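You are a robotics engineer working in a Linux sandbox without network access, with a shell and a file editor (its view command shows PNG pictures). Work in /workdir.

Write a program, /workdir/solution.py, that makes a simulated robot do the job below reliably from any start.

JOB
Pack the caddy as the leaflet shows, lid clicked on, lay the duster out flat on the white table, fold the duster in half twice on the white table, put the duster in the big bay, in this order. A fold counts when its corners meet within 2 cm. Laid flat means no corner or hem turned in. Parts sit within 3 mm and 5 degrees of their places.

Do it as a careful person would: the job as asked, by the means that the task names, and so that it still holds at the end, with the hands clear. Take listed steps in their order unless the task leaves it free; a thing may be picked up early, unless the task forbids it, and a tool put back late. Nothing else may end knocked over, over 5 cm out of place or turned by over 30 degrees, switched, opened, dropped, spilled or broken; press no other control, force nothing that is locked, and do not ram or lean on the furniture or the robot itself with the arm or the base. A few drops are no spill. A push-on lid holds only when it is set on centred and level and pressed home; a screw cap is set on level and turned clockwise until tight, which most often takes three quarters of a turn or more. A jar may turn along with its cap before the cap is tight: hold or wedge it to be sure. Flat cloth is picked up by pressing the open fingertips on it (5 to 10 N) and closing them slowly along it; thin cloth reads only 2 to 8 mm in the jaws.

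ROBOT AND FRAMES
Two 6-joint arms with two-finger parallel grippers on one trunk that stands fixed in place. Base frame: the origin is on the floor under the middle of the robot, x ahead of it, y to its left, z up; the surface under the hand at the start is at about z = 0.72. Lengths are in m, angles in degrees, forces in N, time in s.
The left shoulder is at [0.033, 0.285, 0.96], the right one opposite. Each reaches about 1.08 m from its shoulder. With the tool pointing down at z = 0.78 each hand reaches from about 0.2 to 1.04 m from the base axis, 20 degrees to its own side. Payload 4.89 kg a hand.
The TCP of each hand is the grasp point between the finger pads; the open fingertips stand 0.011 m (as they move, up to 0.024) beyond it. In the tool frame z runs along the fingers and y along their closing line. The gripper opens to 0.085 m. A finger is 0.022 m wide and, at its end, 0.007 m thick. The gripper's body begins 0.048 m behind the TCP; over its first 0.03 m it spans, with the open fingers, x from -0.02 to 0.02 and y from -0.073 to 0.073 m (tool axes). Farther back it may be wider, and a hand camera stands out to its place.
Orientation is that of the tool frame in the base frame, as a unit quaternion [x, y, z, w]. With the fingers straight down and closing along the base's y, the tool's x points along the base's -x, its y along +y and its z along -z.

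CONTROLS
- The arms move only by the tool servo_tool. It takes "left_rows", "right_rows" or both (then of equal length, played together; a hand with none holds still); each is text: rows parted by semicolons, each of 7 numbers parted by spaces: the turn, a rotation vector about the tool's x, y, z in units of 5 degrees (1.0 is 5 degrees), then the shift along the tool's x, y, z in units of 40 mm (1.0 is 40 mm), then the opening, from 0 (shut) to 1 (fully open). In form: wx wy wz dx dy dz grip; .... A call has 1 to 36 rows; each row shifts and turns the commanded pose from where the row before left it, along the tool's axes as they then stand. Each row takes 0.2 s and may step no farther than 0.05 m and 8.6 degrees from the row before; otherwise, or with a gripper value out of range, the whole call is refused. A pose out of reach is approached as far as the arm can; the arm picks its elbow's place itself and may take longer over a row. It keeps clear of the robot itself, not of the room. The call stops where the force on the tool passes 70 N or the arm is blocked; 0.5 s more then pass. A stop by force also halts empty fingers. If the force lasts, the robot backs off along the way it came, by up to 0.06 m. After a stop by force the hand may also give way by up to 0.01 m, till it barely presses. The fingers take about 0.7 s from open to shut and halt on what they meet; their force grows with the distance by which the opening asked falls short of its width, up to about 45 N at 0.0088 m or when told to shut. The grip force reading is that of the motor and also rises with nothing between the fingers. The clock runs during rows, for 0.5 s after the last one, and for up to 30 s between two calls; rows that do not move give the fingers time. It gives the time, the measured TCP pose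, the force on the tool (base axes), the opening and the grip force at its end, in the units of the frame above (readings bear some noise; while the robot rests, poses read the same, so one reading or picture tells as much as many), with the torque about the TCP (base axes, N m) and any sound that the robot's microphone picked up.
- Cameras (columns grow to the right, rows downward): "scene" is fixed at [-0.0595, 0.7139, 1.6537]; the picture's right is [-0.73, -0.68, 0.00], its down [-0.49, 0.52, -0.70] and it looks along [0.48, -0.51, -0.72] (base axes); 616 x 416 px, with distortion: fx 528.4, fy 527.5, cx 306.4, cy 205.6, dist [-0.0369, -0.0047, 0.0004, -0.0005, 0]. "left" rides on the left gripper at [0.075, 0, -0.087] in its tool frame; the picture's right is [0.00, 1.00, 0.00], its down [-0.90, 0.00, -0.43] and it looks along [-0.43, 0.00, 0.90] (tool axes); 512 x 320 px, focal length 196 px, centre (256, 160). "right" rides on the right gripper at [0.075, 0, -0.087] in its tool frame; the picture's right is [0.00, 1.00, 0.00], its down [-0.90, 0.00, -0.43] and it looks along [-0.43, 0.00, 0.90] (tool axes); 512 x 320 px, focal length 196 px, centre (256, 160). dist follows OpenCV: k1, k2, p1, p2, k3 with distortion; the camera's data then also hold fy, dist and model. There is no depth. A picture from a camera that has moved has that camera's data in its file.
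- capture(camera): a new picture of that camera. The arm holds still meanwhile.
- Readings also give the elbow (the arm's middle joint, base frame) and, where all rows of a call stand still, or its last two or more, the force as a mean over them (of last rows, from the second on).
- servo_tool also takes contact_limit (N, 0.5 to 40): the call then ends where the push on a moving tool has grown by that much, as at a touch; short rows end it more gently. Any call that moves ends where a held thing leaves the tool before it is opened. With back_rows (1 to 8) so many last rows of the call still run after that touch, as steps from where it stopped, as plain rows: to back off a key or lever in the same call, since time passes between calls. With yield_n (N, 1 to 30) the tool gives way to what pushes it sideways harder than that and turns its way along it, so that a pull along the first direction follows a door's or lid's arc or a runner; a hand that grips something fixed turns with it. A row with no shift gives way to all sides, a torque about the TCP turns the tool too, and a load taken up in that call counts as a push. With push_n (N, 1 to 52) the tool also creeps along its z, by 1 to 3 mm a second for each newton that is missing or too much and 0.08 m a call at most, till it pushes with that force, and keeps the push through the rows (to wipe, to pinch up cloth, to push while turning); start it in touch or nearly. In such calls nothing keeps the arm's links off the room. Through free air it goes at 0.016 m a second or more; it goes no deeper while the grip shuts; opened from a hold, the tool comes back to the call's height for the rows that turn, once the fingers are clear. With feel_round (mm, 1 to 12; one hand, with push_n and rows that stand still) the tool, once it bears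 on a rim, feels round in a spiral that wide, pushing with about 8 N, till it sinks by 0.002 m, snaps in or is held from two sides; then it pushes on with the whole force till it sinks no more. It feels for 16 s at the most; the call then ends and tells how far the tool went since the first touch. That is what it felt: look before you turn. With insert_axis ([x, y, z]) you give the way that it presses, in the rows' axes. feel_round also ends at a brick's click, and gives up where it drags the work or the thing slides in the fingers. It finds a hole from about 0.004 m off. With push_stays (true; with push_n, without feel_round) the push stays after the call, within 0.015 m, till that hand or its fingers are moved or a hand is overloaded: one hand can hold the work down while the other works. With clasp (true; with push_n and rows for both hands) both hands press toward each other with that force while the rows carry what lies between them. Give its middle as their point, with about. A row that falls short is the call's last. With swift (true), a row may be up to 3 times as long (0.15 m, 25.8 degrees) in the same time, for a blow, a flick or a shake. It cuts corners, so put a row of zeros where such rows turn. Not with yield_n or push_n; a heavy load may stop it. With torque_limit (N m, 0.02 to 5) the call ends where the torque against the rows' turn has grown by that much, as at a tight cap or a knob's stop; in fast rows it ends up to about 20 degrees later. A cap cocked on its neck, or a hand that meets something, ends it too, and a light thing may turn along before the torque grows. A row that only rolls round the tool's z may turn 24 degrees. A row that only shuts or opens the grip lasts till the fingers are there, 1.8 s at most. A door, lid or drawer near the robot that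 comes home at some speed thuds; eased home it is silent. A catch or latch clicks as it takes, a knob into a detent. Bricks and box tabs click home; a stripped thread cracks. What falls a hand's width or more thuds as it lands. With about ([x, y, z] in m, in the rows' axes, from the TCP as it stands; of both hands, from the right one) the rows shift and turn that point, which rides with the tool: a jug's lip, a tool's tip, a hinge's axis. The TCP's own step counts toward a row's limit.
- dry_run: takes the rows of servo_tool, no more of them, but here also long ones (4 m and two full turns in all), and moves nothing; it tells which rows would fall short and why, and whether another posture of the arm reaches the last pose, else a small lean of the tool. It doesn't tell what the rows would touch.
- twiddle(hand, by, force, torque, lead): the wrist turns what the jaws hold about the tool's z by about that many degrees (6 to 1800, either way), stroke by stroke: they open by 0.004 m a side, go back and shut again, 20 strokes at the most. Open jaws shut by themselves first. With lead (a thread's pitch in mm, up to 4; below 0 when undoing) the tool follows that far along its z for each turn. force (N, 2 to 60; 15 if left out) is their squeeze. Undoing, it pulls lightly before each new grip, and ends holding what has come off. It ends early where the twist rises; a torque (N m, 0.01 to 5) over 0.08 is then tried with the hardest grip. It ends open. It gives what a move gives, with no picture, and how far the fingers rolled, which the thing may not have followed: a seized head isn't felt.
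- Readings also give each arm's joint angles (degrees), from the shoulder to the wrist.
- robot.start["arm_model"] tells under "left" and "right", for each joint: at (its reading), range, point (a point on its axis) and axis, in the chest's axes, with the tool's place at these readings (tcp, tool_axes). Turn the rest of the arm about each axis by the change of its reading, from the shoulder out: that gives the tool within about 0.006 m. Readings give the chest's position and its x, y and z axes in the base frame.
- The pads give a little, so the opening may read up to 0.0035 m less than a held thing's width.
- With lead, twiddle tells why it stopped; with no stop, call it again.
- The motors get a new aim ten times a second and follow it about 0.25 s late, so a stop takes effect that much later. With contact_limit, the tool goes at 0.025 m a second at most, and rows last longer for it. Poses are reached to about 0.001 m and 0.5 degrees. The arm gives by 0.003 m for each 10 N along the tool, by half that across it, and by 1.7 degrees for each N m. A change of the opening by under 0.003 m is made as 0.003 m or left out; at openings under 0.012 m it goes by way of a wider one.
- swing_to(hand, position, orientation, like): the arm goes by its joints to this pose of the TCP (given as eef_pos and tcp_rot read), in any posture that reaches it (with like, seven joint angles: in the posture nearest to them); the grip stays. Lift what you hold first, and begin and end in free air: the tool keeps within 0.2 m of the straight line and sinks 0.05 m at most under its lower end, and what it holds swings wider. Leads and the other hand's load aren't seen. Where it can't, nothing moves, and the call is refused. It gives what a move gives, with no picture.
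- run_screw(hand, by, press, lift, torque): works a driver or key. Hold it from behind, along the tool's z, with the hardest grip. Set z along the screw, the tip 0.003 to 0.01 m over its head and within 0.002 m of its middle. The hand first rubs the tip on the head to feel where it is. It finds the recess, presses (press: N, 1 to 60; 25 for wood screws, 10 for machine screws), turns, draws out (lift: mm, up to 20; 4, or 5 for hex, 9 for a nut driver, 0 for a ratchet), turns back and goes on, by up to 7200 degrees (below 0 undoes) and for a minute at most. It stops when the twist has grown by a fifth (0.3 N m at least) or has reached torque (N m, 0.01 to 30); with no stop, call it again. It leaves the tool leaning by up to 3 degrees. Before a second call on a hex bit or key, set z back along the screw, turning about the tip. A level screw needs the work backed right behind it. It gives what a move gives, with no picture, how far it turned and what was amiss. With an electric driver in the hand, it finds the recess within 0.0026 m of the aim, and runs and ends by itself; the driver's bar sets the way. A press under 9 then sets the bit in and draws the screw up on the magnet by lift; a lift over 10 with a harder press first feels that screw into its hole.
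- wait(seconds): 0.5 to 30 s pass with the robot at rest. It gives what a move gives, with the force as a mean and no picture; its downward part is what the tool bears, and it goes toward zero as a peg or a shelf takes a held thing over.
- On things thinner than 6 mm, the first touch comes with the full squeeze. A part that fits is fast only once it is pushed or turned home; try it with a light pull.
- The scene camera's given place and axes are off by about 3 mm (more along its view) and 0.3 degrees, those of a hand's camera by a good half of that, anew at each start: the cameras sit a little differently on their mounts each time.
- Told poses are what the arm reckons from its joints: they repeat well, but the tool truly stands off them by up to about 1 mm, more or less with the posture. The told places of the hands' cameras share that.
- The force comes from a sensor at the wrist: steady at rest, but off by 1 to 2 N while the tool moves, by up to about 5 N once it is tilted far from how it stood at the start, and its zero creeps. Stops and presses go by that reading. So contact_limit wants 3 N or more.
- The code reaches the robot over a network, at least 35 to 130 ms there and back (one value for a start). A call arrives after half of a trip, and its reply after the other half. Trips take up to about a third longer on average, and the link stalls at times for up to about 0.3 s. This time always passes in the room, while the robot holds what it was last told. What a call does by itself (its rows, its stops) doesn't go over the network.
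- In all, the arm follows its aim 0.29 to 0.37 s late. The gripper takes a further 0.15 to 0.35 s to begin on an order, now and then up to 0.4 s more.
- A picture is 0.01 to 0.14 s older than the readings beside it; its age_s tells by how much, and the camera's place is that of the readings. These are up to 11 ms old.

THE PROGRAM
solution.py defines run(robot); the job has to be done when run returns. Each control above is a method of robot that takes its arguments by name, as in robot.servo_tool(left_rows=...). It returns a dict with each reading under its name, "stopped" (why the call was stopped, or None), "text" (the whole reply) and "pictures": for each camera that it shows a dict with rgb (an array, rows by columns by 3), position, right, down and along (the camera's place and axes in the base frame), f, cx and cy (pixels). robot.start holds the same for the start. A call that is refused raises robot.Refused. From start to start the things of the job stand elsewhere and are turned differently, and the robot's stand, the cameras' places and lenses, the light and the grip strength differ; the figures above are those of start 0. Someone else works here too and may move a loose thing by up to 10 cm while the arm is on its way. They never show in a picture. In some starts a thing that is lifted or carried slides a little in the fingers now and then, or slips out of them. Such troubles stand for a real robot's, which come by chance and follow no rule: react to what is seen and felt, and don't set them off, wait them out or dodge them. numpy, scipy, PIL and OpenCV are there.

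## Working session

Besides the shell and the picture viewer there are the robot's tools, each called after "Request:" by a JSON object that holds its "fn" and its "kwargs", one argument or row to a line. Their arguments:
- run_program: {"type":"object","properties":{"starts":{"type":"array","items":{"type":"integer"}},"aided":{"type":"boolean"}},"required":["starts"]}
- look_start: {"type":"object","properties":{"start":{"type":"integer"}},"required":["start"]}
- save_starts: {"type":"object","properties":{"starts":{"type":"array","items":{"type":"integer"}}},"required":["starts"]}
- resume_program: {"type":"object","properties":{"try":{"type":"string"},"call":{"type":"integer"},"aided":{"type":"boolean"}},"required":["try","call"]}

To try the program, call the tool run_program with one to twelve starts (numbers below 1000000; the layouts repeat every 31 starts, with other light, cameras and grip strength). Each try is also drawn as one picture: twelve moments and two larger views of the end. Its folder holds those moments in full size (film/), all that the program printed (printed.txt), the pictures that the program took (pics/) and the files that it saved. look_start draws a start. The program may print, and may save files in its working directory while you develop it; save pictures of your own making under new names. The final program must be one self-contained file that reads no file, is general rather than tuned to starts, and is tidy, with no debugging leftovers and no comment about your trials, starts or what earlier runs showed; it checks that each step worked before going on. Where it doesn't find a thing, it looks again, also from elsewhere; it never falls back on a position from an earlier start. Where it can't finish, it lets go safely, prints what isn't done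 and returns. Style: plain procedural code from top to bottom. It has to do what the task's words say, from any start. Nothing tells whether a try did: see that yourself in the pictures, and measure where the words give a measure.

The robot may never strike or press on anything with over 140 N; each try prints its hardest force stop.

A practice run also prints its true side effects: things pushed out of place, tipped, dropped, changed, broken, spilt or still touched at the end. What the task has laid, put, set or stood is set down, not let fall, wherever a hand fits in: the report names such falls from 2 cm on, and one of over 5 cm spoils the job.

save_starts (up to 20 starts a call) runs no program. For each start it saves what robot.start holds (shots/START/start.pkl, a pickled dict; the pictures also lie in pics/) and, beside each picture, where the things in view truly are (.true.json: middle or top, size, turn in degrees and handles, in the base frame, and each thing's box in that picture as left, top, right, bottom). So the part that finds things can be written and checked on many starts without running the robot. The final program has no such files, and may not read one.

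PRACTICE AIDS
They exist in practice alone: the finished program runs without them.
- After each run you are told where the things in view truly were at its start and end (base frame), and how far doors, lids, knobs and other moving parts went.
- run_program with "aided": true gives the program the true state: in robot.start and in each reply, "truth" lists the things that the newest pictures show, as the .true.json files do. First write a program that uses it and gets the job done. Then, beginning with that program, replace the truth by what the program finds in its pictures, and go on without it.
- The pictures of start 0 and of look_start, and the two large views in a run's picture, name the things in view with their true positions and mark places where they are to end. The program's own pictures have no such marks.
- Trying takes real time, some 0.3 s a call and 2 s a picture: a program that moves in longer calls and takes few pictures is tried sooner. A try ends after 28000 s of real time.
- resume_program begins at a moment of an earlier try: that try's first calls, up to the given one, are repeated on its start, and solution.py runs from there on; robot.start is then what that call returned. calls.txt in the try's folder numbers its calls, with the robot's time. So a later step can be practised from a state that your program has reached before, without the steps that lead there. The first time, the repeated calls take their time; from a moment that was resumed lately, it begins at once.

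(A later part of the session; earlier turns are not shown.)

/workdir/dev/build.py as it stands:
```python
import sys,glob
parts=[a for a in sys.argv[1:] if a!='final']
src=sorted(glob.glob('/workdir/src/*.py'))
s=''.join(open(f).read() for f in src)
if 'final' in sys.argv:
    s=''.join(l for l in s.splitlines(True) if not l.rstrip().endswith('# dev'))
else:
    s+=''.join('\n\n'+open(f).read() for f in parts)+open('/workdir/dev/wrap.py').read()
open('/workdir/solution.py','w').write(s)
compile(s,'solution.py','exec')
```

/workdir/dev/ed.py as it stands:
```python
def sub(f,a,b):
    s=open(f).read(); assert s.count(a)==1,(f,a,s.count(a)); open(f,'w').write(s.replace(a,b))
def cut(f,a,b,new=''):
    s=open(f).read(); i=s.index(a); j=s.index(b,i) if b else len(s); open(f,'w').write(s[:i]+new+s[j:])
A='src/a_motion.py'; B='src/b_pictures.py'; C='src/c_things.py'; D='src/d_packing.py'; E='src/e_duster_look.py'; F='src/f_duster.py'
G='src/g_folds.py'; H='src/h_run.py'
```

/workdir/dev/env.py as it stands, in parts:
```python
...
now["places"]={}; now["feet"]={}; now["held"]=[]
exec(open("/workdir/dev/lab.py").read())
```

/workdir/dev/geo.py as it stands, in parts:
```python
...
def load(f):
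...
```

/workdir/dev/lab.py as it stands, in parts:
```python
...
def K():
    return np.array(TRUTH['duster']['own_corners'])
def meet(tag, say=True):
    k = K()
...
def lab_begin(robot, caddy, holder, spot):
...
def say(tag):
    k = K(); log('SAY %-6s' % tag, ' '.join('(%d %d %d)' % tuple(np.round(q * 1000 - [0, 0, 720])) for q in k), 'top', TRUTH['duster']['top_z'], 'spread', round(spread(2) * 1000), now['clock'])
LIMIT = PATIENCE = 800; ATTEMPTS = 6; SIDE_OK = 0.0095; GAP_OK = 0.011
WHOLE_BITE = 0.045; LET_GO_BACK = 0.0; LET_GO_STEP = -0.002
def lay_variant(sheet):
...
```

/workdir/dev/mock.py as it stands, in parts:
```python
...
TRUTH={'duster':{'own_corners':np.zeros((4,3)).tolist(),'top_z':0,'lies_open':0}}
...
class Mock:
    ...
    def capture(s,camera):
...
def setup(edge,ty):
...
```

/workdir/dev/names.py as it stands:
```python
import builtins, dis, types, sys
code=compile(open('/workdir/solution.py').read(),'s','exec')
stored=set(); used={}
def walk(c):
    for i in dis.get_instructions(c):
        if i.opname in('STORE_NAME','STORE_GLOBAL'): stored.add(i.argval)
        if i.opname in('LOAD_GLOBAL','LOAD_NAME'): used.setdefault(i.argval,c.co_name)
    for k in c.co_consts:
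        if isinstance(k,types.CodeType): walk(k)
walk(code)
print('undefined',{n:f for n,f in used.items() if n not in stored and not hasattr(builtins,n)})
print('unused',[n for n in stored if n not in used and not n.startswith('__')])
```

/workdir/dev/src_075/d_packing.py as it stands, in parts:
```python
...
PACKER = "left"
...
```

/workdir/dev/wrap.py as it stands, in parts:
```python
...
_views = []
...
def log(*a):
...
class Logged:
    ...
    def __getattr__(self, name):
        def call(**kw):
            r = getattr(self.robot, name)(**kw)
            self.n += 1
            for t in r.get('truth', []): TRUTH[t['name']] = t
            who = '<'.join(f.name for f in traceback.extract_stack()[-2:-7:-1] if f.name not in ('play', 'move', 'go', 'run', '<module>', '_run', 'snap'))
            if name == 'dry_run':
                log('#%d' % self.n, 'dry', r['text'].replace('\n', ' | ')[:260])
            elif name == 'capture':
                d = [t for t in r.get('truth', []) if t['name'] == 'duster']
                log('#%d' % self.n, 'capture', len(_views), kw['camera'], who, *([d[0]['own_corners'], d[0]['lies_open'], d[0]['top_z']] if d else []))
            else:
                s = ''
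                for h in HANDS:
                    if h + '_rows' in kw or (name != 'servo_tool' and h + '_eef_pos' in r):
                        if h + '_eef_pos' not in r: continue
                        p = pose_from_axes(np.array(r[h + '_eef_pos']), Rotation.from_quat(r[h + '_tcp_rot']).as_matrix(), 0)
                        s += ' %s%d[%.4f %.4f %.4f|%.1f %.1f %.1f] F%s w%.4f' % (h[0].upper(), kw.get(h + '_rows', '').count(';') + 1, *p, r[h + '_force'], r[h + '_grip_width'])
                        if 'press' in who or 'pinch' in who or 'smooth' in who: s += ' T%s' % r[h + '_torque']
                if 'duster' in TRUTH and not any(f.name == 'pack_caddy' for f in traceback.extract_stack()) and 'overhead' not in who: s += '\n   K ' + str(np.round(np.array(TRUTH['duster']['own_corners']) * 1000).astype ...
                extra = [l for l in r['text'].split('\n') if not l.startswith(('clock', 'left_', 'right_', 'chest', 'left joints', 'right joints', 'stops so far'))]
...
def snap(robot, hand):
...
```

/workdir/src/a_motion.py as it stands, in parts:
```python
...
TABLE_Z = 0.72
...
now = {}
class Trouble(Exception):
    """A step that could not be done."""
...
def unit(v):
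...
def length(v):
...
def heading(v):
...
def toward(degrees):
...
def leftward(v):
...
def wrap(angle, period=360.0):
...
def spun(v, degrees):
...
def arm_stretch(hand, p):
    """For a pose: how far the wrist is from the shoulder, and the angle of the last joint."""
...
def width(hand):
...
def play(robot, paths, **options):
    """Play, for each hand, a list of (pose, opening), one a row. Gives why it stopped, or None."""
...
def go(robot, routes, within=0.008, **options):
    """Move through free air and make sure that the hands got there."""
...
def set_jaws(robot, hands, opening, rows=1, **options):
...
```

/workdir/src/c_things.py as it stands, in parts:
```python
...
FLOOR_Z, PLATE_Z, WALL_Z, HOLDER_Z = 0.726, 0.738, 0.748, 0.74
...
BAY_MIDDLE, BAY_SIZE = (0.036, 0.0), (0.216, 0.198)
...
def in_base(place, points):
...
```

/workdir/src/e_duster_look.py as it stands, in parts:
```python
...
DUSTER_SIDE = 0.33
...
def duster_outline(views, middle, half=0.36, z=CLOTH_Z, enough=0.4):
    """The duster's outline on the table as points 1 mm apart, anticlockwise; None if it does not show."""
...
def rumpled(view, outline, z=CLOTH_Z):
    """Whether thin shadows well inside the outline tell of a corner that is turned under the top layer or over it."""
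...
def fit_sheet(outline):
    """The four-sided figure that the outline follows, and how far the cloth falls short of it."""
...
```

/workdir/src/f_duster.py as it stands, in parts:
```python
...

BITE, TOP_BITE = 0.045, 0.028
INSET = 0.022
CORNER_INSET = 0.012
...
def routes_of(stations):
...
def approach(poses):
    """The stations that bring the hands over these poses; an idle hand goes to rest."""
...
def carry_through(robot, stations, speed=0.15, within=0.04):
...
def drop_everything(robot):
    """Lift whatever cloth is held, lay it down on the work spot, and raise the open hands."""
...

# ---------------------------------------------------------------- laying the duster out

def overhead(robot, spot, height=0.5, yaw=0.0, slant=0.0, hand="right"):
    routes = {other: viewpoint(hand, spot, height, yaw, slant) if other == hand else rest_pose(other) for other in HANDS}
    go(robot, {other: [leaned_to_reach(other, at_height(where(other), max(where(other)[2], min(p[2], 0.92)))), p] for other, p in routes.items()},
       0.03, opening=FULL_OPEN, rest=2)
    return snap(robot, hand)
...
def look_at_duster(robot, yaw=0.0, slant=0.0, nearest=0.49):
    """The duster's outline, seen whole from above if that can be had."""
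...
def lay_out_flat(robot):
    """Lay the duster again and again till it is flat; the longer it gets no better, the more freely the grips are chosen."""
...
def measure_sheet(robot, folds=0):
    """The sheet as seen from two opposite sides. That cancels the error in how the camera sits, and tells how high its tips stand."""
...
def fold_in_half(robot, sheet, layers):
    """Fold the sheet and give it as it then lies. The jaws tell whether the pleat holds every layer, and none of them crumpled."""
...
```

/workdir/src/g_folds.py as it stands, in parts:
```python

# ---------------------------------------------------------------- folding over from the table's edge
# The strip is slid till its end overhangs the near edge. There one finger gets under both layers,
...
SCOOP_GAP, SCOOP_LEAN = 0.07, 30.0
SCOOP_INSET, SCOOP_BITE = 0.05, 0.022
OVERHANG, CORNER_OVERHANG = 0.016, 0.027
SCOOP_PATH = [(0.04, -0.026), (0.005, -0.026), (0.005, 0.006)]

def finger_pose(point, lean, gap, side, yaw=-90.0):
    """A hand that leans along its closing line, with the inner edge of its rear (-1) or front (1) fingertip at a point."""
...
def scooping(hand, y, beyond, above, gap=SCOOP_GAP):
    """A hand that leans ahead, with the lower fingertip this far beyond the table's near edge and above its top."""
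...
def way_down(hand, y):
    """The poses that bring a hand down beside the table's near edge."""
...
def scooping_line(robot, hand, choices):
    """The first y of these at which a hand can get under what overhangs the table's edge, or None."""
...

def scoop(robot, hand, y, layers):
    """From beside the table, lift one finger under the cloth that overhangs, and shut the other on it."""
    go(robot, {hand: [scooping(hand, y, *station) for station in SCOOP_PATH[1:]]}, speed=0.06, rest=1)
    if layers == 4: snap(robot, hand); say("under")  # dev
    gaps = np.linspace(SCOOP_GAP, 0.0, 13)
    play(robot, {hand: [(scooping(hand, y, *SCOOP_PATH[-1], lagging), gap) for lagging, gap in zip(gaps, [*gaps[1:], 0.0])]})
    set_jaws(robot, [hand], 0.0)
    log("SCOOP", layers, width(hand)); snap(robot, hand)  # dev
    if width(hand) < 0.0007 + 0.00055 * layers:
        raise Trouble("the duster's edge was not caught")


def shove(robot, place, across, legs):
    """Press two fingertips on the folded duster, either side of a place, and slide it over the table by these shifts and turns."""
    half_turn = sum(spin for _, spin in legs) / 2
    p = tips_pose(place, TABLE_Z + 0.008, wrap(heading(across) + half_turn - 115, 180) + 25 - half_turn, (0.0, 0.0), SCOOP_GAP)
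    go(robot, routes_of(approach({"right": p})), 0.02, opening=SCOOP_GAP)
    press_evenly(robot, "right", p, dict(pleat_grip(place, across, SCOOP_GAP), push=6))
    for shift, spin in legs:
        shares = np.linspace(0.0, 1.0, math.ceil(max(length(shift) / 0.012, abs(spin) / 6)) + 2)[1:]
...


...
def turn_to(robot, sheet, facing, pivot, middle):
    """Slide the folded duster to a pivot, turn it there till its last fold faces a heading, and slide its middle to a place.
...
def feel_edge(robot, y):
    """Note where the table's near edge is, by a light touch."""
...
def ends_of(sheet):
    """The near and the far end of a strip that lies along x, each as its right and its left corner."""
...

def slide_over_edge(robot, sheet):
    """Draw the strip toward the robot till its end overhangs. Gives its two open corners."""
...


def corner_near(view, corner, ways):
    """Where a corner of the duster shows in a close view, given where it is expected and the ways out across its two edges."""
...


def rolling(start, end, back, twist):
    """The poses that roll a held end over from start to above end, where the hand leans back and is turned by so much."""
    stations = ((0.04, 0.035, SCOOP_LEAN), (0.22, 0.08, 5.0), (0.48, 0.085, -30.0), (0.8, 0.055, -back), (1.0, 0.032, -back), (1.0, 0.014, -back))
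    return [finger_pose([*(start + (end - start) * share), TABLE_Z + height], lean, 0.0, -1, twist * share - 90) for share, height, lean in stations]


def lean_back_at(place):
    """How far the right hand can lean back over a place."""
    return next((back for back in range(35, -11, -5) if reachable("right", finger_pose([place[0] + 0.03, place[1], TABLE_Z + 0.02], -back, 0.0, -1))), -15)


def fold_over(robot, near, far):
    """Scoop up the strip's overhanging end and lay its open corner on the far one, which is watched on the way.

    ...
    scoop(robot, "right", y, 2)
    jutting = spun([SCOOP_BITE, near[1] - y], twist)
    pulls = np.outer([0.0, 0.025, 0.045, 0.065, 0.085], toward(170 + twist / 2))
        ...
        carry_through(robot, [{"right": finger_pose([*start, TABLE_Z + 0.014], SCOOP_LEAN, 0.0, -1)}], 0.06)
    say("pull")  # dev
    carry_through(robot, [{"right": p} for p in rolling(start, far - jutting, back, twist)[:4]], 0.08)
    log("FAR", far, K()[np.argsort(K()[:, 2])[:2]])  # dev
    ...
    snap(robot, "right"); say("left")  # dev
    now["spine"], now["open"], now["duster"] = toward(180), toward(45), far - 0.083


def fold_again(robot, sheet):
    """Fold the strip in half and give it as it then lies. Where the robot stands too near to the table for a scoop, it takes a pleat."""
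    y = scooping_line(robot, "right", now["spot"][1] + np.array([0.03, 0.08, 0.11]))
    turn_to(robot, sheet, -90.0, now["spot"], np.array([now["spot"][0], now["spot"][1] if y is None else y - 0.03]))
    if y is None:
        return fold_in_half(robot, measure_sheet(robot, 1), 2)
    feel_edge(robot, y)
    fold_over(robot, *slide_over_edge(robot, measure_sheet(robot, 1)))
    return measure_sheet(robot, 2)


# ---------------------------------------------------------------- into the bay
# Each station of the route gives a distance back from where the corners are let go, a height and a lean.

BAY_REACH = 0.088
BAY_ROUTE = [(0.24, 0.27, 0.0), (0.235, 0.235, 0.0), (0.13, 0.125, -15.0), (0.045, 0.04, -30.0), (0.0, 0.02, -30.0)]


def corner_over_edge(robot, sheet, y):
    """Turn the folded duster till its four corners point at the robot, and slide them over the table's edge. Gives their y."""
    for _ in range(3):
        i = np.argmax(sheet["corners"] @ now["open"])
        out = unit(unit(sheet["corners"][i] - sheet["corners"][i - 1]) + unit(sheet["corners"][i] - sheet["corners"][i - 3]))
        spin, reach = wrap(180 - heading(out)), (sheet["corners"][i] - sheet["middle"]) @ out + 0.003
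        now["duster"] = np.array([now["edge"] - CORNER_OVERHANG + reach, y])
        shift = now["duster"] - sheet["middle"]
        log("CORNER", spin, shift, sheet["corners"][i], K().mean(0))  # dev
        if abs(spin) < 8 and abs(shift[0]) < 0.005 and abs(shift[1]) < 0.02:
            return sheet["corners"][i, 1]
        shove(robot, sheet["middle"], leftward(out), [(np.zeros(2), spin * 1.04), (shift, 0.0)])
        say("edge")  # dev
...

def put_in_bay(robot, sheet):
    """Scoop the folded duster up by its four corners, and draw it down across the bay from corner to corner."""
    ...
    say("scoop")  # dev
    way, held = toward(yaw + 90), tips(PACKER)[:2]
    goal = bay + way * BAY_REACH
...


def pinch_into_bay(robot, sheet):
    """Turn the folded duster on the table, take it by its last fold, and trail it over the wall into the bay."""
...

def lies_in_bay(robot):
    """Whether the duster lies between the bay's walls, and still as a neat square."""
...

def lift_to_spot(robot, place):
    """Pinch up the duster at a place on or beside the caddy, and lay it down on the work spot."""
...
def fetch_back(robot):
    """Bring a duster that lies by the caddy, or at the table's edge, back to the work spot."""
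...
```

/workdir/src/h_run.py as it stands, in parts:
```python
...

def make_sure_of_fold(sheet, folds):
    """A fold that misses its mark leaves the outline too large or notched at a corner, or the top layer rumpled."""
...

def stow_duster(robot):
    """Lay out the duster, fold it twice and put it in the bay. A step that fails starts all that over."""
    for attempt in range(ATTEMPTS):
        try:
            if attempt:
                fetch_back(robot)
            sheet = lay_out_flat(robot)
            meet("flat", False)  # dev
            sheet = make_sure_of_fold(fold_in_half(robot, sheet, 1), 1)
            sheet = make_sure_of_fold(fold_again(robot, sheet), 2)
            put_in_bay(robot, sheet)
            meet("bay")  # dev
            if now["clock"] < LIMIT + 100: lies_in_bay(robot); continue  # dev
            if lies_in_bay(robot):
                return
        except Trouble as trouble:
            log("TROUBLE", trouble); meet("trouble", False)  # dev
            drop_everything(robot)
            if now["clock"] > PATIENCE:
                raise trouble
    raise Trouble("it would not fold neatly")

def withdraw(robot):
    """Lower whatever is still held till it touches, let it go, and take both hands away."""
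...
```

View /workdir/view/a.png

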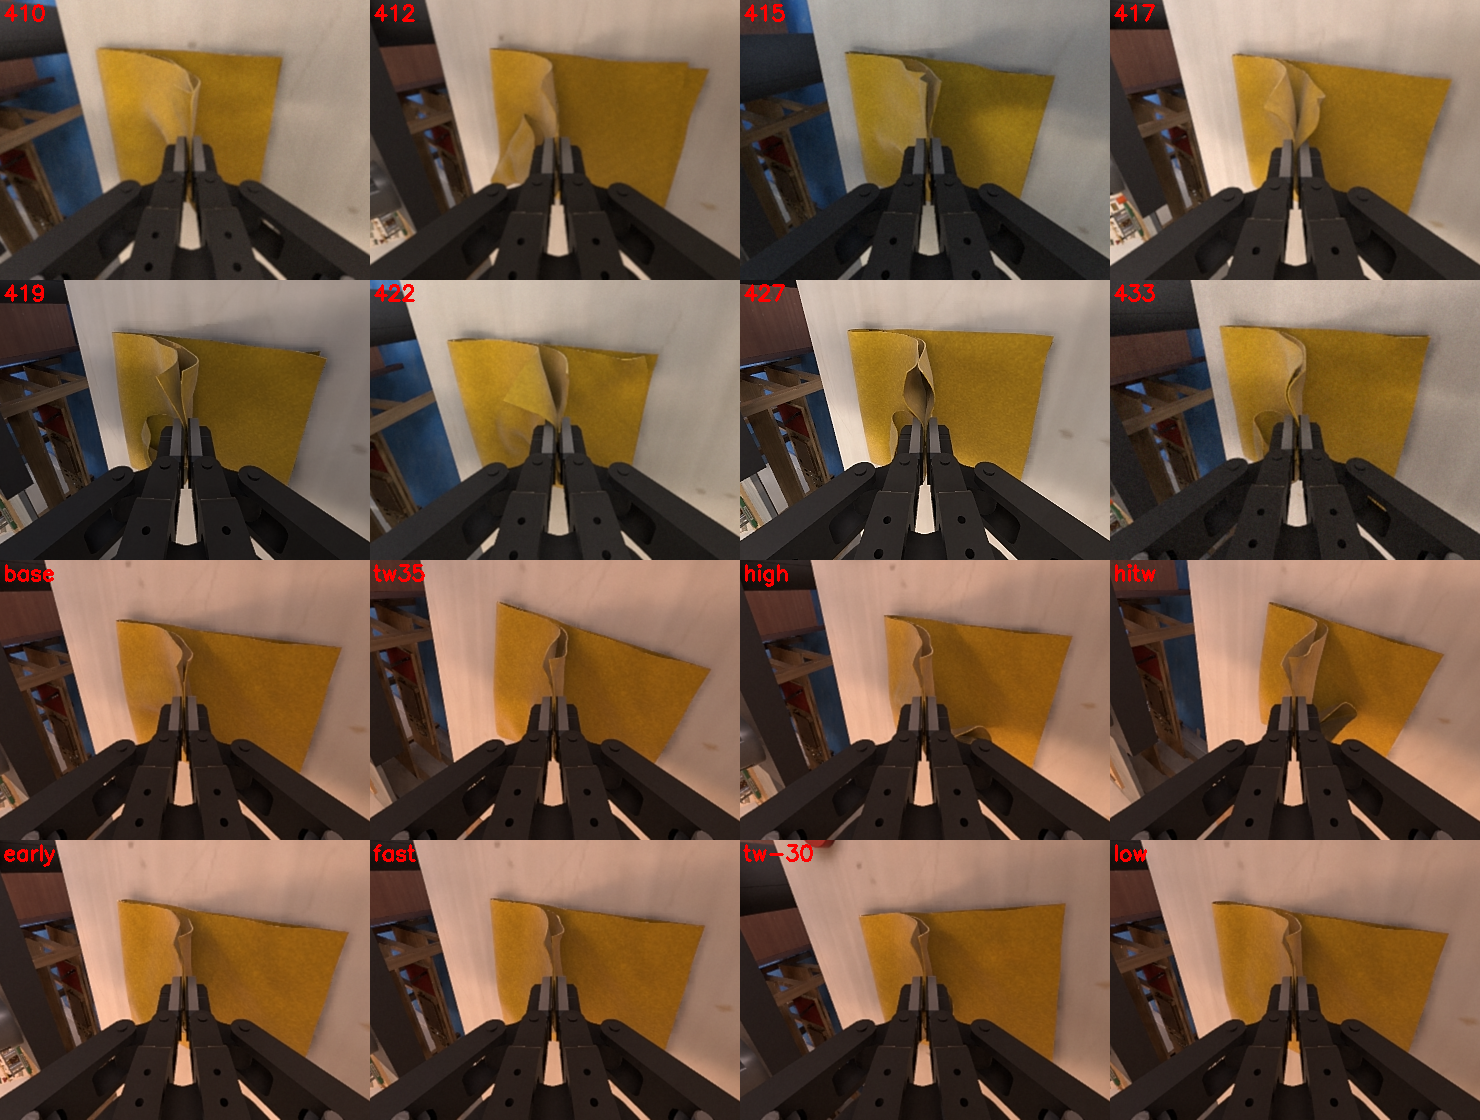

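```bash
cd /workdir; for s in 410 412 415 417 419 422 427 433; do echo == $s; grep -E "^EDGE|^NEAR|^SCOOP 2|^OVER|SAY pull|SAY land|SAY left" runs/078_start$s/log.txt | cut -c1-130; grep -E "feel_edge" runs/078_start$s/log.txt | grep contact | cut -c1-120; done
```

```text
== 410
EDGE -0.0039
OVER 0.3231 0.0793 -3.8902
OVER 0.3231 0.0055 -1.1595
OVER 0.3231 0.0014 -0.2991
NEAR [0.5431, -0.0293] [[0.54, -0.029, 0.707], [0.545, -0.029, 0.717]]
NEAR [0.5371, -0.0283]
SCOOP 2 0.003
SAY pull   (764 -11 6) (766 -12 1) (459 -19 12) (452 -21 38) top 0.76 spread 316 745.3
SAY land   (764 -11 6) (766 -12 1) (749 -17 20) (767 -20 42) top 0.762 spread 42 753.1
SAY left   (765 -10 1) (766 -12 1) (788 -17 18) (791 -16 6) top 0.738 spread 29 757.3
#361 673.4 feel_edge<fold_again<stow_duster {'contact_limit': 3}  R15[0.5812 -0.0753 0.7395|-89.8 30.2 -0.1] F[-1.8, -0.
== 412
EDGE -0.0046
OVER 0.3308 0.0735 -4.2091
OVER 0.3308 0.0057 -0.7133
OVER 0.3308 0.0022 -0.3629
NEAR [0.3381, -0.0706] [[0.336, -0.095, 0.722], [0.343, -0.072, 0.714]]
NEAR [0.3433, -0.0716]
SCOOP 2 0.0023
SAY pull   (340 -73 14) (342 -98 28) (662 -66 2) (673 -69 1) top 0.748 spread 333 547.5
SAY land   (666 -69 27) (675 -94 32) (663 -66 2) (673 -69 1) top 0.756 spread 43 555.7
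SAY left   (678 -68 5) (691 -95 2) (664 -66 2) (673 -69 1) top 0.756 spread 40 559.7
#271 479.5 feel_edge<fold_again<stow_duster {'contact_limit': 3}  R15[0.3805 -0.1168 0.7403|-89.8 29.8 -0.1] F[-0.2, 0.8
== 415
EDGE -0.0034
OVER 0.3299 0.0723 -1.9075
OVER 0.3299 0.003 0.9528
NEAR [0.4454, 0.0739] [[0.442, 0.073, 0.725], [0.443, 0.077, 0.725]]
NEAR [0.4495, 0.0749]
SCOOP 2 0.002
SAY pull   (690 90 1) (360 85 18) (359 88 25) (689 88 2) top 0.746 spread 332 569.2
SAY land   (688 90 1) (663 72 37) (704 83 22) (688 88 2) top 0.757 spread 47 577.9
SAY left   (689 91 1) (700 88 3) (709 88 1) (689 89 2) top 0.74 spread 20 582.4
#265 517.8 feel_edge<fold_again<stow_duster {'contact_limit': 3}  R15[0.4817 0.0248 0.7399|-89.8 29.9 -0.0] F[-2.8, 1.8,
== 417
EDGE -0.0039
OVER 0.3316 0.0647 -3.4006
OVER 0.3316 0.003 -0.143
NEAR [0.3961, -0.1057] [[0.393, -0.11, 0.713], [0.403, -0.109, 0.718]]
NEAR [0.3904, -0.1096]
SCOOP 2 0.0021
SAY pull   (726 -105 2) (726 -106 1) (393 -112 17) (398 -113 13) top 0.74 spread 333 549.5
SAY land   (727 -106 2) (727 -106 1) (716 -111 35) (725 -111 23) top 0.755 spread 36 557.7
SAY left   (727 -105 1) (727 -106 1) (737 -107 12) (738 -110 11) top 0.737 spread 16 561.8
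#265 498.4 feel_edge<fold_again<stow_duster {'contact_limit': 3}  R15[0.4312 -0.1533 0.7397|-89.9 29.9 -0.2] F[1.3, 2.0,
== 419
EDGE -0.005
OVER 0.3345 0.0636 -2.759
OVER 0.3345 0.0046 -0.3665
OVER 0.3345 0.0016 -0.3213
NEAR [0.5, -0.136] [[0.499, -0.14, 0.706], [0.5, -0.141, 0.715]]
NEAR [0.488, -0.139]
SCOOP 2 0.0021
SAY pull   (425 -131 20) (757 -125 1) (761 -127 9) (429 -132 20) top 0.747 spread 336 778.6
SAY land   (746 -130 34) (757 -125 1) (759 -126 8) (761 -128 24) top 0.754 spread 35 786.8
SAY left   (766 -125 16) (757 -124 1) (760 -125 3) (770 -127 13) top 0.753 spread 18 791.0
#376 708.4 feel_edge<fold_again<stow_duster {'contact_limit': 3}  R15[0.5301 -0.1851 0.7389|-90.1 30.3 0.1] F[-0.7, -0.3
== 422
EDGE -0.0037
OVER 0.3303 0.0699 -2.6739
OVER 0.3303 0.0048 -0.6978
OVER 0.3303 0.002 -0.4095
NEAR [0.5476, -0.015] [[0.543, -0.019, 0.713], [0.545, -0.016, 0.709]]
NEAR [0.5403, -0.016]
SCOOP 2 0.0029
SAY pull   (784 -9 3) (449 -7 17) (454 -6 26) (773 -11 5) top 0.751 spread 335 791.2
SAY land   (784 -9 1) (752 -23 37) (791 -16 29) (779 -11 2) top 0.757 spread 50 799.2
SAY left   (784 -9 1) (796 -11 14) (805 -15 1) (779 -11 2) top 0.739 spread 26 803.4
#366 720.0 feel_edge<fold_again<stow_duster {'contact_limit': 3}  R15[0.5814 -0.0654 0.7397|-89.9 29.5 -0.3] F[-1.7, -1.
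== 427
EDGE -0.0039
OVER 0.3311 0.0612 2.7684
OVER 0.3311 0.0049 -0.5816
OVER 0.3311 0.002 -0.3293
NEAR [0.4938, -0.1839] [[0.492, -0.184, 0.712], [0.495, -0.184, 0.722]]
NEAR [0.4881, -0.1839]
SCOOP 2 0.0024
SAY pull   (772 -170 2) (445 -180 25) (441 -181 23) (772 -174 1) top 0.751 spread 332 791.2
SAY land   (773 -170 2) (779 -176 25) (763 -177 35) (772 -174 1) top 0.761 spread 35 799.1
SAY left   (772 -170 2) (786 -171 1) (783 -168 7) (772 -174 1) top 0.738 spread 14 803.0
#399 721.0 feel_edge<fold_again<stow_duster {'contact_limit': 3}  R15[0.5312 -0.2420 0.7396|-89.8 30.0 0.0] F[-2.1, -0.5
== 433
EDGE -0.0039
OVER 0.3314 0.0689 -3.663
OVER 0.3314 0.0031 -0.2355
NEAR [0.5006, -0.0511] [[0.494, -0.051, 0.721], [0.498, -0.055, 0.709]]
NEAR [0.4901, -0.0491]
SCOOP 2 0.002
SAY pull   (737 -30 7) (406 -39 25) (405 -42 18) (736 -31 1) top 0.75 spread 332 805.6
SAY land   (738 -30 4) (746 -41 26) (729 -39 31) (737 -31 1) top 0.759 spread 32 813.9
SAY left   (737 -30 4) (755 -37 3) (747 -37 13) (736 -31 1) top 0.76 spread 20 818.2
#403 746.9 feel_edge<fold_again<stow_duster {'contact_limit': 3}  R15[0.5312 -0.0981 0.7395|-90.3 29.9 0.0] F[-2.3, 0.1,
```

```bash
cd /workdir; for r in runs/078_* runs/075_*; do grep -A1 -E "^CHECK 1" $r/log.txt | grep -v "^--" | tr '\n' ' ' | sed 's/CHECK 1/\n/g' | sed "s/^ /${r: -3} /" | cut -c1-190; done | grep -v '^$'; cat dev/mock.py | head -60; cat dev/x4.py
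```

```text
403 [0.0025, 0.0029, 0.0075, 0.0079] [0.001, 0.0076, 0.0054, 0.004] [0.001, 0.0014, 0.0017, 0.001] MEET fold1 [6, 28, 313, 317, 331, 335] z[2, 5, 1, 1] 0.51 0.734 
410 [0.0015, 0.0018, -0.0005, 0.0051] [0.0037, 0.0037, 0.0015, 0.0011] [0.0015, 0.0012, 0.0012, 0.0007] MEET fold1 [6, 10, 324, 326, 334, 336] z[6, 1, 1, 1] 0.52 0.734 
412 [-0.0007, -0.0001, -0.0014, 0.0071] [0.0104, 0.001, 0.0021, 0.0056] [0.0032, 0.0064, 0.0008, 0.0026] MEET fold1 [7, 24, 329, 336, 336, 343] z[1, 4, 1, 1] 0.5 0.737 
415 [0.0022, 0.0043, 0.0028, 0.0043] [0.0065, 0.0014, 0.0006, 0.0009] [0.0021, 0.0009, 0.0018, 0.0012] MEET fold1 [2, 3, 334, 334, 335, 335] z[1, 5, 6, 2] 0.52 0.731 
416 [-0.0032, -0.003, -0.0016, 0.014] [0.0089, 0.0099, 0.0037, 0.0004] [0.0021, 0.0017, 0.0091, 0.0008] MEET fold1 [9, 20, 326, 334, 335, 343] z[1, 1, 2, 1] 0.49 0.747 
417 [0.0021, 0.0041, 0.0023, 0.0071] [0.0055, 0.0075, 0.0015, 0.0014] [0.002, 0.0017, 0.0027, 0.0007] MEET fold1 [1, 11, 327, 328, 338, 339] z[2, 1, 1, 1] 0.5 0.731 
419 [0.0038, 0.0044, 0.0064, 0.0093] [0.0055, 0.0063, 0.0017, 0.0015] [0.0017, 0.0007, 0.0021, 0.001] MEET fold1 [7, 10, 327, 331, 334, 338] z[1, 1, 10, 3] 0.5 0.73 
422 [0.0018, 0.0029, 0.0053, 0.0062] [0.0062, 0.0019, 0.0024, 0.0051] [0.0009, 0.0016, 0.0006, 0.0013] MEET fold1 [3, 11, 325, 326, 336, 337] z[3, 1, 1, 4] 0.53 0.731 
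427 [0.0035, 0.0048, 0.0041, 0.0095] [0.0051, 0.0046, 0.0007, 0.0009] [0.0019, 0.0007, 0.0019, 0.0008] MEET fold1 [4, 5, 331, 334, 336, 339] z[2, 2, 1, 1] 0.51 0.729 
433 [0.0007, 0.0027, -0.0012, 0.0079] [0.0055, 0.0056, 0.0008, 0.0013] [0.0015, 0.001, 0.0023, 0.0014] MEET fold1 [6, 9, 333, 334, 335, 336] z[7, 10, 1, 1] 0.51 0.73 
372 [0.0017, 0.0028, 0.0019, 0.0102] [0.0004, 0.0028, 0.0072, 0.0029] [0.0017, 0.0016, 0.0015, 0.0006] MEET fold1 [16, 29, 317, 320, 335, 339] z[5, 1, 3, 1] 0.5 0.738 
373 [0.0031, 0.0044, 0.0066, 0.0073] [0.0066, 0.0023, 0.0018, 0.0054] [0.0011, 0.0021, 0.0006, 0.0018] MEET fold1 [4, 8, 332, 333, 336, 337] z[1, 1, 9, 1] 0.51 0.729 
374 [-0.0021, 0.0029, 0.001, 0.0153] [0.0121, 0.0114, 0.008, 0.0026] [0.0026, 0.0025, 0.0014, 0.0009] MEET fold1 [12, 16, 321, 333, 334, 345] z[1, 1, 1, 5] 0.51 0.735 
376 [0.0019, 0.0022, 0.0029, 0.0048] [0.0063, 0.0061, 0.0004, 0.0005] [0.0019, 0.0015, 0.0029, 0.0008] MEET fold1 [2, 15, 332, 333, 334, 335] z[16, 2, 1, 1] 0.51 0.736 
379 [0.0018, 0.0021, 0.0054, 0.0065] [0.005, 0.0019, 0.0009, 0.0043] [0.0008, 0.0017, 0.001, 0.0015] MEET fold1 [4, 5, 332, 335, 336, 339] z[5, 1, 1, 1] 0.51 0.727 
380 [0.0013, 0.0025, 0.0017, 0.005] [0.0079, 0.0006, 0.0017, 0.0035] [0.0009, 0.0011, 0.0009, 0.0015] MEET fold1 [5, 7, 331, 334, 336, 339] z[1, 1, 2, 1] 0.52 0.736 
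385 [0.0006, 0.0016, -0.003, 0.0038] [0.0058, 0.0062, 0.0021, 0.0001] [0.0021, 0.001, 0.0028, 0.0007] MEET fold1 [6, 8, 325, 330, 330, 335] z[1, 8, 12, 5] 0.51 0.732 
388 [0.0024, 0.0026, 0.0024, 0.0062] [0.006, 0.0009, 0.0017, 0.005] [0.0016, 0.0022, 0.001, 0.0021] MEET fold1 [8, 9, 328, 329, 335, 336] z[9, 1, 1, 1] 0.52 0.731 
from env import *
import traceback
TRUTH={'duster':{'own_corners':np.zeros((4,3)).tolist(),'top_z':0,'lies_open':0}}
def log_lay(l): pass
class Mock:
    class Refused(Exception): pass
    def __init__(s):
        s.P={h:rest_pose(h)[:3] for h in HANDS}; s.R={h:axes(rest_pose(h)) for h in HANDS}; s.w={h:0.085 for h in HANDS}; s.t=0; s.bad=[]
        s.start=dict(s.state(),**{'chest position':[0,0,0.96]})
    def state(s):
        r={'clock':s.t,'stopped':None,'text':''}
        for h in HANDS: r.update({h+'_eef_pos':s.P[h].tolist(),h+'_tcp_rot':Rotation.from_matrix(s.R[h]).as_quat().tolist(),h+'_grip_width':max(s.w[h],0.0031),h+'_force':[0.,0,0],h+'_torque':[0.,0,0]})
        return r
    def servo_tool(s,**k):
        for h in HANDS:
            for row in k.get(h+'_rows','').split(';') if h+'_rows' in k else ():
                v=np.array(row.split(),float); assert length(v[3:6])*0.04<=0.05 and length(v[:3])*5<=8.6,(row,traceback.format_stack()[-5:])
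                s.P[h]=s.P[h]+s.R[h]@v[3:6]*0.04; s.R[h]=s.R[h]@turn(v[:3]*5); s.w[h]=v[6]*0.085; s.t+=0.2
                p=pose_from_axes(s.P[h],s.R[h],now['yaw'][h])
                if not reachable(h,p): s.bad.append((h,[f.name for f in traceback.extract_stack()[-7:-2]][:3],np.round(p,2).tolist(),np.round(arm_stretch(h,p),3).tolist()))
        return s.state()
    def dry_run(s,**k): return {'text':''}
    def capture(s,camera):
        R=s.R[camera]
        return {'pictures':{camera:dict(rgb=np.full((320,512,3),200,np.uint8),position=s.P[camera]+R@CAMERA_ON_TOOL,right=R@[0,1,0],down=R@[-0.9,0,-0.43],along=R@[-0.43,0,0.9],f=196,cx=256,cy=160)}}
def setup(edge,ty):
    r=Mock(); c=np.array([edge+0.304-0.109,ty+0.27,0.0]); lab_begin(r,c,c+[0.1,-0.2,0],[edge+0.21,ty-0.2]); now['edge']=edge
    return r
def run(robot):
    global LIMIT, FOLD_PUSH, CREASE, FOLD_LOW, HUNG, CORNER_INSET
    begin(robot)
    seed = int(robot.start['pictures']['scene']['rgb'].astype(int).sum()); R = np.random.default_rng(seed)
    LIMIT = 740
    pack_caddy(robot)
    find_work_spot(robot)
    while now['clock'] < LIMIT - 60:
        FOLD_PUSH = (12, int(R.choice([12, 17]))); CREASE = bool(R.random() < 0.65); FOLD_LOW = float(R.choice([0.015, 0.028])); HUNG = bool(R.random() < 0.35)
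        log('PARAMS', 'push', FOLD_PUSH[1], 'crease', int(CREASE), 'low', FOLD_LOW, 'hung', int(HUNG))
        try: sheet = lay_out_flat(robot)
        except Trouble as t: log('TROUBLE', t); return
        meet('flat', False)
        try:
            sheet = fold_in_half(robot, sheet, 1); meet('fold1', False)
            if spread(1) > 0.03: continue
            sheet = fold_in_half(robot, sheet, 2); meet('fold2', False)
            if spread(2) > 0.035: continue
            put_in_bay(robot, sheet); meet('bay')
            look_in_bay(robot)
            if now['clock'] < LIMIT - 100: take_from_bay(robot)
        except Trouble as t:
            log('TROUBLE', t); drop_everything(robot)
```

```bash
cd /workdir; cp -r src dev/src_080; cat > /tmp/e.py <<'EOF'
exec(open('dev/ed.py').read())
sub(G,'''SCOOP_INSET, SCOOP_BITE = 0.05, 0.022
OVERHANG, CORNER_OVERHANG = 0.016, 0.027
''','''SCOOP_INSET, SCOOP_BITE = 0.056, 0.022
OVERHANG = 0.016
''')
cut(G,'def scoop(robot','def shove(','''def scoop(robot, hand, y, layers):
    """From beside the table, lift one finger under the cloth that overhangs, and shut the other on it.

    Tells whether the jaws hold all the layers, uncrumpled; if not, the hand has let go and drawn back."""
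    go(robot, {hand: [scooping(hand, y, *station) for station in SCOOP_PATH[1:]]}, speed=0.06, rest=1)
    if layers == 4: snap(robot, hand); say("under")  # dev
    gaps = np.linspace(SCOOP_GAP, 0.0, 13)
    shutting = [scooping(hand, y, *SCOOP_PATH[-1], gap) for gap in gaps]
    play(robot, {hand: list(zip(shutting, [*gaps[1:], 0.0]))})
    set_jaws(robot, [hand], 0.0)
    log("SCOOP", layers, width(hand)); snap(robot, hand)  # dev
    if 0.0006 + 0.0005 * layers < width(hand) < 0.002 + 0.001 * layers:
        return True
    play(robot, {hand: list(zip(shutting[::-1], [*gaps[-2::-1], SCOOP_GAP]))})
    go(robot, {hand: [scooping(hand, y, 0.04, SCOOP_PATH[-1][1]), way_down(hand, y)[0]]}, 0.02, speed=0.1)
    return False


''')
cut(G,'def slide_over_edge','def corner_near','''def slide_over_edge(robot):
    """Draw the strip toward the robot till its end overhangs. Gives its two open corners."""
    for leeway in (1.0, 1.0, 1.0, 1.5, 2.0):
        near, far = ends_of(measure_sheet(robot, 1))
        way = unit(far[1] - near[1])
        lacking = far[1, 0] - DUSTER_SIDE * way[0] - (now["edge"] - OVERHANG)
        log("OVER", length(far[1] - near[1]), lacking, heading(way))  # dev
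        if abs(lacking) < 0.004 * leeway and abs(heading(way)) < 3 * leeway:
            return near[1], far[1]
        place = far[1] - way * (DUSTER_SIDE - 0.075) - leftward(way) * DUSTER_SIDE / 4
        shove(robot, place, leftward(way), [([-lacking - 0.08 * way[1], 0.16 * way[1]], -heading(way))])
        now["duster"] = np.array([now["edge"] + 0.145, far[:, 1].mean()])
    raise Trouble("the duster would not lie at the table's edge")


def scoop_strip(robot):
    """Take the strip's near end in the right hand. Gives the y of the grip and the two open corners."""
    for _ in range(3):
        near, far = slide_over_edge(robot)
        y = near[1] - SCOOP_INSET
        go(robot, {"right": way_down("right", y)}, opening=SCOOP_GAP, rest=1)
        log("NEAR", near, K()[np.argsort(K()[:, 0])[:2]])  # dev
        near = corner_near(snap(robot, "right"), np.array([now["edge"] - 0.008, near[1]]), (toward(180), toward(90)))
        log("NEAR", near)  # dev
        if scoop(robot, "right", y, 2):
            return y, near, far
        shove(robot, now["duster"] + [0.06, 0.0], toward(90), [(np.array([0.05, 0.0]), 0.0)])
    raise Trouble("the duster's end was not caught")


''')
cut(G,'def rolling(','def lean_back_at','''def rolling(start, end, back, twist):
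    """The poses that roll a held end over from start to above end, where the hand leans back and is turned by so much.

    On the way up it is turned further, so that the free corner beside it comes over as well."""
    stations = ((0.04, 0.035, SCOOP_LEAN, 10), (0.22, 0.075, 0.0, 30), (0.48, 0.08, -30.0, 30), (0.8, 0.055, -back, 0), (1.0, 0.032, -back, 0), (1.0, 0.014, -back, 0))
    if now.get("route"): stations = ROUTES[now["route"]] + stations[3:]  # dev
    return [finger_pose([*(start + (end - start) * share), TABLE_Z + height], lean, 0.0, -1, twist * share + lead - 90) for share, height, lean, lead in stations]


''')
cut(G,'def fold_over(','    jutting = ','''def fold_over(robot, y, near, far):
    """Lay the open corner of the held end on the far one, which is watched on the way. Gives where that lies.

    A strip that reaches too far for the hand to lean back over its end is first pulled nearer."""
    twist = 2 * heading(far - near)
''')
sub(G,'''    say("pull")  # dev
''','''    say("pull"); cycles(robot, start, far - jutting, back, twist)  # dev
''')
cut(G,'''    now["spine"], now["open"], now["duster"] = toward(180)''','# ------','''    now["spine"], now["open"], now["duster"] = toward(180), toward(45), far - 0.083
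    return far


def make_sure_of_fold(sheet, folds):
    """A fold that misses its mark leaves the outline too large or notched, or the top layer rumpled."""
    wanted = np.array([0.5, 0.5, 1.0, 1.0] if folds == 1 else [0.5] * 4) * DUSTER_SIDE - 0.0015
    log("CHECK", folds, np.sort(sheet["sides"]) - wanted, sheet["corner gaps"], sheet["hem gaps"]); meet("fold%d" % folds, False); rumpled(now["view"], sheet["outline"])  # dev
    if GO_ON and np.abs(np.sort(sheet["sides"]) - wanted).max() < 0.012 * folds and (folds == 2 or now["rough"] < 250): return sheet  # dev
    if (np.abs(np.sort(sheet["sides"]) - wanted).max() > 0.0085 or sheet["corner gaps"].max() > 0.011 or sheet["hem gaps"].max() > 0.0045
            or rumpled(now["view"], sheet["outline"])):
        raise Trouble("the corners did not meet in fold %d" % folds)
    return sheet


def fold_again(robot, sheet):
    """Fold the strip in half and give it as it then lies. Where the robot stands too near to the table for a scoop, it takes a pleat."""
    y = scooping_line(robot, "right", now["spot"][1] + np.array([0.03, 0.08, 0.11]))
    turn_to(robot, sheet, -90.0, now["spot"], np.array([now["spot"][0], now["spot"][1] if y is None else y - 0.03]))
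    if y is None:
        return fold_in_half(robot, measure_sheet(robot, 1), 2)
    feel_edge(robot, y)
    far = fold_over(robot, *scoop_strip(robot))
    sheet = measure_sheet(robot, 2)
    beyond, bottom = np.sort(np.linalg.norm(sheet["corners"][np.argsort(-sheet["corners"][:, 1])[:2]] - far, axis=1))
    log("LANDED", beyond, bottom)  # dev
    if GO_ON: return sheet  # dev
    if beyond > 0.015 or bottom > DUSTER_SIDE / 2 + 0.005:
        raise Trouble("the corners did not meet in fold 2")
    return sheet


''')
sub(G,'BAY_REACH = 0.088\n','CORNER_OVERHANG, BAY_REACH = 0.03, 0.085\n')
cut(G,'def put_in_bay(','    way, held = toward(yaw + 90)','''def scoop_corners(robot, sheet, line):
    """Take the four corners of the folded duster in one hand."""
    for _ in range(3):
        y = corner_over_edge(robot, sheet, line)
        go(robot, routes_of(approach({})[:2]), 0.03)
        go(robot, {PACKER: way_down(PACKER, y)}, opening=SCOOP_GAP, rest=1)
        snap(robot, PACKER); say("ready")  # dev
        if scoop(robot, PACKER, y, 4):
            return
        shove(robot, now["duster"] + [0.02, 0.0], toward(90), [(np.array([0.05, 0.0]), 0.0)])
        now["duster"] = now["duster"] + [0.05, 0.0]
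        sheet = make_sure_of_fold(measure_sheet(robot, 2), 2)
    raise Trouble("the duster's corners were not caught")


def put_in_bay(robot, sheet):
    """Scoop the folded duster up by its four corners, and draw it down across the bay from corner to corner."""
    caddy = now["places"]["caddy"]
    bay, yaw = in_base(caddy, BAY_MIDDLE), caddy[2] + 45
    line = scooping_line(robot, PACKER, caddy[1] - np.array([0.35, 0.3, 0.4]))
    if line is None:
        return pinch_into_bay(robot, sheet)
    scoop_corners(robot, sheet, line)
    say("scoop")  # dev
''')
cut(G,'def lies_in_bay','def lift_to_spot','''def make_sure_of_bay(robot):
    """The duster has to lie between the bay's walls, and still as a neat square."""
    caddy = now["places"]["caddy"]
    bay = in_base(caddy, BAY_MIDDLE)
    view = overhead(robot, bay, 0.3, -90.0, 12.0, PACKER)
    outline = duster_outline([view], bay, 0.2, FLOOR_Z + 0.01)
    if outline is None:
        raise Trouble("the duster did not get into the bay")
    sheet, now["duster"] = fit_sheet(outline), outline.mean(0)
    log("BAY", sheet["sides"] - DUSTER_SIDE / 2, sheet["corner gaps"], sheet["hem gaps"], np.abs(spun(outline - bay, -caddy[2])).max(0)); rumpled(view, outline, FLOOR_Z + 0.01); meet("bay")  # dev
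    if GO_ON: raise Trouble("again")  # dev
    if (np.any(np.abs(spun(outline - bay, -caddy[2])) > np.array(BAY_SIZE) / 2 + 0.01) or sheet["corner gaps"].max() > 0.018
            or np.abs(sheet["sides"] - DUSTER_SIDE / 2).max() > 0.025 or rumpled(view, outline, FLOOR_Z + 0.01)):
        raise Trouble("the duster does not lie neatly in the bay")


''')
cut(H,'def make_sure_of_fold','def withdraw','''def stow_duster(robot):
    """Lay out the duster, fold it twice and put it in the bay. A step that fails starts all that over, while there is time."""
    for attempt in range(ATTEMPTS):
        try:
            if attempt:
                fetch_back(robot)
            sheet = lay_out_flat(robot)
            meet("flat", False)  # dev
            sheet = make_sure_of_fold(fold_in_half(robot, sheet, 1), 1)
            sheet = make_sure_of_fold(fold_again(robot, sheet), 2)
            put_in_bay(robot, sheet)
            return make_sure_of_bay(robot)
        except Trouble as trouble:
            log("TROUBLE", trouble); meet("trouble", False)  # dev
            drop_everything(robot)
            if attempt == ATTEMPTS - 1 or now["clock"] > PATIENCE - 250:
                raise trouble


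''')
sub(F,'''BITE, TOP_BITE = 0.045, 0.028
''','''BITE, TOP_BITE = 0.045, 0.028
''')
sub(F,'''# ---------------------------------------------------------------- laying the duster out

''','''# ---------------------------------------------------------------- laying the duster out

ATTEMPTS, PATIENCE = 12, 2000


''')
sub('dev/lab.py','LIMIT = PATIENCE = 800; ATTEMPTS = 6; SIDE_OK = 0.0095; GAP_OK = 0.011\n','''LIMIT = 1e9; GO_ON = False; CYCLES = False
ROUTES = {
 'base': ((0.04, 0.035, 30, 0), (0.22, 0.08, 5, 0), (0.48, 0.085, -30, 0)),
 'tw30': ((0.04, 0.035, 30, 10), (0.22, 0.075, 0, 30), (0.48, 0.08, -30, 30)),
 'early': ((0.03, 0.03, 10, 0), (0.15, 0.05, -45, 0), (0.45, 0.055, -45, 0)),
 'earlytw': ((0.03, 0.03, 10, 15), (0.15, 0.05, -45, 30), (0.45, 0.055, -45, 25)),
 'mid': ((0.04, 0.035, 30, 0), (0.28, 0.105, -15, 15), (0.48, 0.115, -40, 15)),
}
def cycles(robot, start, end, back, twist):
    R = np.random.default_rng(int(now['clock'] * 100))
    if CYCLES and not now.get('cycled'):
        now['cycled'] = True
        for name in ['base'] + list(R.permutation(['tw30', 'earlytw', 'mid'])):
            now['route'] = str(name)
            carry_through(robot, [{"right": p} for p in rolling(start, end, back, twist)[:4]], 0.1)
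            snap(robot, 'right'); _views[-1]['tag'] = str(name); say(name)
            _views[-1]['scene'] = cv2.imencode('.png', robot.capture(camera='scene')['pictures']['scene']['rgb'])[1]
            carry_through(robot, [{'right': finger_pose([*(start + (end - start) * s), TABLE_Z + h], lean, 0.0, -1)} for s, h, lean in ((0.48, 0.1, -10), (0.15, 0.06, 15), (-0.005, 0.014, 30))], 0.18)
    now['route'] = str(R.choice(['tw30', 'earlytw'])) if CYCLES else None
    log('ROUTE', now['route'])
''')
sub('dev/lab.py',"    return np.array(TRUTH['duster']['own_corners'])\n","    return np.array(TRUTH.setdefault('duster', {'own_corners': np.zeros((4, 3)).tolist(), 'top_z': 0, 'lies_open': 0})['own_corners'])\n")
sub('dev/wrap.py',"            r = getattr(self.robot, name)(**kw)\n","            if now.get('clock', 0) > LIMIT and min(now['opening'].values()) > 0.004: raise TimeoutError('limit')\n            r = getattr(self.robot, name)(**kw)\n")
sub('dev/wrap.py',"            elif name == 'capture':\n","            elif name == 'capture' and kw['camera'] == 'scene': pass\n            elif name == 'capture':\n")
EOF
python3 /tmp/e.py
cat > dev/x21.py <<'EOF'
def run(robot):
    global GO_ON, CYCLES
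    lab_begin(robot, [0.558, 0.26, 0.0], [0.7, 0.102, 0.0], [0.575, -0.1855]); now['edge'] = 0.357; now['spine'] = toward(0); now['say'] = True
    now['duster'] = np.array([0.6, -0.155]); say('start')
    sheet = pickle.load(open('/workdir/dev/sheet319.pkl', 'rb'))
    GO_ON = True
    sheet = make_sure_of_fold(fold_again(robot, sheet), 2); say('fold2')
    put_in_bay(robot, sheet); say('bay')
    try: make_sure_of_bay(robot)
    except Trouble as t: drop_everything(robot)
    fetch_back(robot); look_at_duster(robot); say('back')
EOF
python3 dev/build.py dev/lab.py dev/x21.py; python3 dev/names.py; cd dev; cat > t2.py <<'EOF'
from mock import *
CYCLES=True; _views=[{}]
import mock
mock.CYCLES=True; mock._views=[{}]
for edge,ty in ((0.31,0.0),(0.36,0.1),(0.45,-0.05),(0.56,0.14),(0.56,-0.06)):
  for route in ('base','tw30','earlytw','mid'):
    r=setup(edge,ty); now['route']=route
    y=ty-0.2+0.03+0.05
    far=np.array([edge+0.314,y+0.056]); jut=np.array([0.022,0.056])
    pulls = np.outer([0.0, 0.025, 0.045, 0.065, 0.085], toward(170))
    pull = next((pull for pull in pulls if lean_back_at(far + pull - jut) >= 30), pulls[-1])
    st=np.array([edge-0.005,y])+pull; far=far+pull; back=lean_back_at(far-jut)
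    print(edge,ty,route,back,[np.round(arm_stretch('right',p),2).tolist() for p in rolling(st,far-jut,back,0)])
EOF
python3 t2.py
```

```text
undefined {}
unused ['no_packing', 'pop', 'os', '_time', 'print_']
0.31 0.0 base 35 [[0.2, -129.1], [0.31, -117.34], [0.51, -104.89], [0.61, -101.78], [0.67, -100.84], [0.66, -100.84]]
0.31 0.0 tw30 35 [[0.18, -116.02], [0.33, -85.94], [0.53, -84.5], [0.61, -101.78], [0.67, -100.84], [0.66, -100.84]]
0.31 0.0 earlytw 35 [[0.23, -106.65], [0.52, -88.69], [0.59, -88.63], [0.61, -101.78], [0.67, -100.84], [0.66, -100.84]]
0.31 0.0 mid 35 [[0.2, -129.1], [0.42, -98.22], [0.58, -93.87], [0.61, -101.78], [0.67, -100.84], [0.66, -100.84]]
0.36 0.1 base 35 [[0.32, -134.5], [0.42, -124.93], [0.61, -111.04], [0.7, -107.07], [0.75, -105.86], [0.75, -105.86]]
0.36 0.1 tw30 35 [[0.3, -122.36], [0.43, -93.57], [0.64, -89.56], [0.7, -107.07], [0.75, -105.86], [0.75, -105.86]]
0.36 0.1 earlytw 35 [[0.35, -114.23], [0.62, -92.52], [0.69, -92.56], [0.7, -107.07], [0.75, -105.86], [0.75, -105.86]]
0.36 0.1 mid 35 [[0.32, -134.5], [0.52, -105.03], [0.67, -98.53], [0.7, -107.07], [0.75, -105.86], [0.75, -105.86]]
0.45 -0.05 base 30 [[0.25, -109.12], [0.39, -104.58], [0.62, -98.5], [0.7, -97.47], [0.76, -96.95], [0.76, -96.95]]
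0.45 -0.05 tw30 30 [[0.24, -96.88], [0.41, -73.96], [0.63, -77.32], [0.7, -97.47], [0.76, -96.95], [0.76, -96.95]]
0.45 -0.05 earlytw 30 [[0.3, -90.78], [0.6, -82.08], [0.68, -83.22], [0.7, -97.47], [0.76, -96.95], [0.76, -96.95]]
0.45 -0.05 mid 30 [[0.25, -109.12], [0.51, -88.7], [0.68, -88.28], [0.7, -97.47], [0.76, -96.95], [0.76, -96.95]]
0.56 0.14 base 10 [[0.43, -129.0], [0.54, -122.94], [0.73, -111.22], [0.73, -113.59], [0.78, -112.02], [0.77, -112.02]]
0.56 0.14 tw30 10 [[0.41, -117.5], [0.55, -91.92], [0.76, -88.99], [0.73, -113.59], [0.78, -112.02], [0.77, -112.02]]
0.56 0.14 earlytw 10 [[0.47, -111.06], [0.75, -91.59], [0.82, -92.21], [0.73, -113.59], [0.78, -112.02], [0.77, -112.02]]
0.56 0.14 mid 10 [[0.43, -129.0], [0.64, -104.11], [0.8, -98.43], [0.73, -113.59], [0.78, -112.02], [0.77, -112.02]]
0.56 -0.06 base 25 [[0.28, -108.37], [0.41, -104.35], [0.65, -98.52], [0.71, -98.07], [0.76, -97.51], [0.76, -97.51]]
0.56 -0.06 tw30 25 [[0.26, -96.37], [0.44, -73.77], [0.65, -77.15], [0.71, -98.07], [0.76, -97.51], [0.76, -97.51]]
0.56 -0.06 earlytw 25 [[0.33, -90.44], [0.63, -81.84], [0.71, -83.09], [0.71, -98.07], [0.76, -97.51], [0.76, -97.51]]
0.56 -0.06 mid 25 [[0.28, -108.37], [0.53, -88.56], [0.71, -88.22], [0.71, -98.07], [0.76, -97.51], [0.76, -97.51]]
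```

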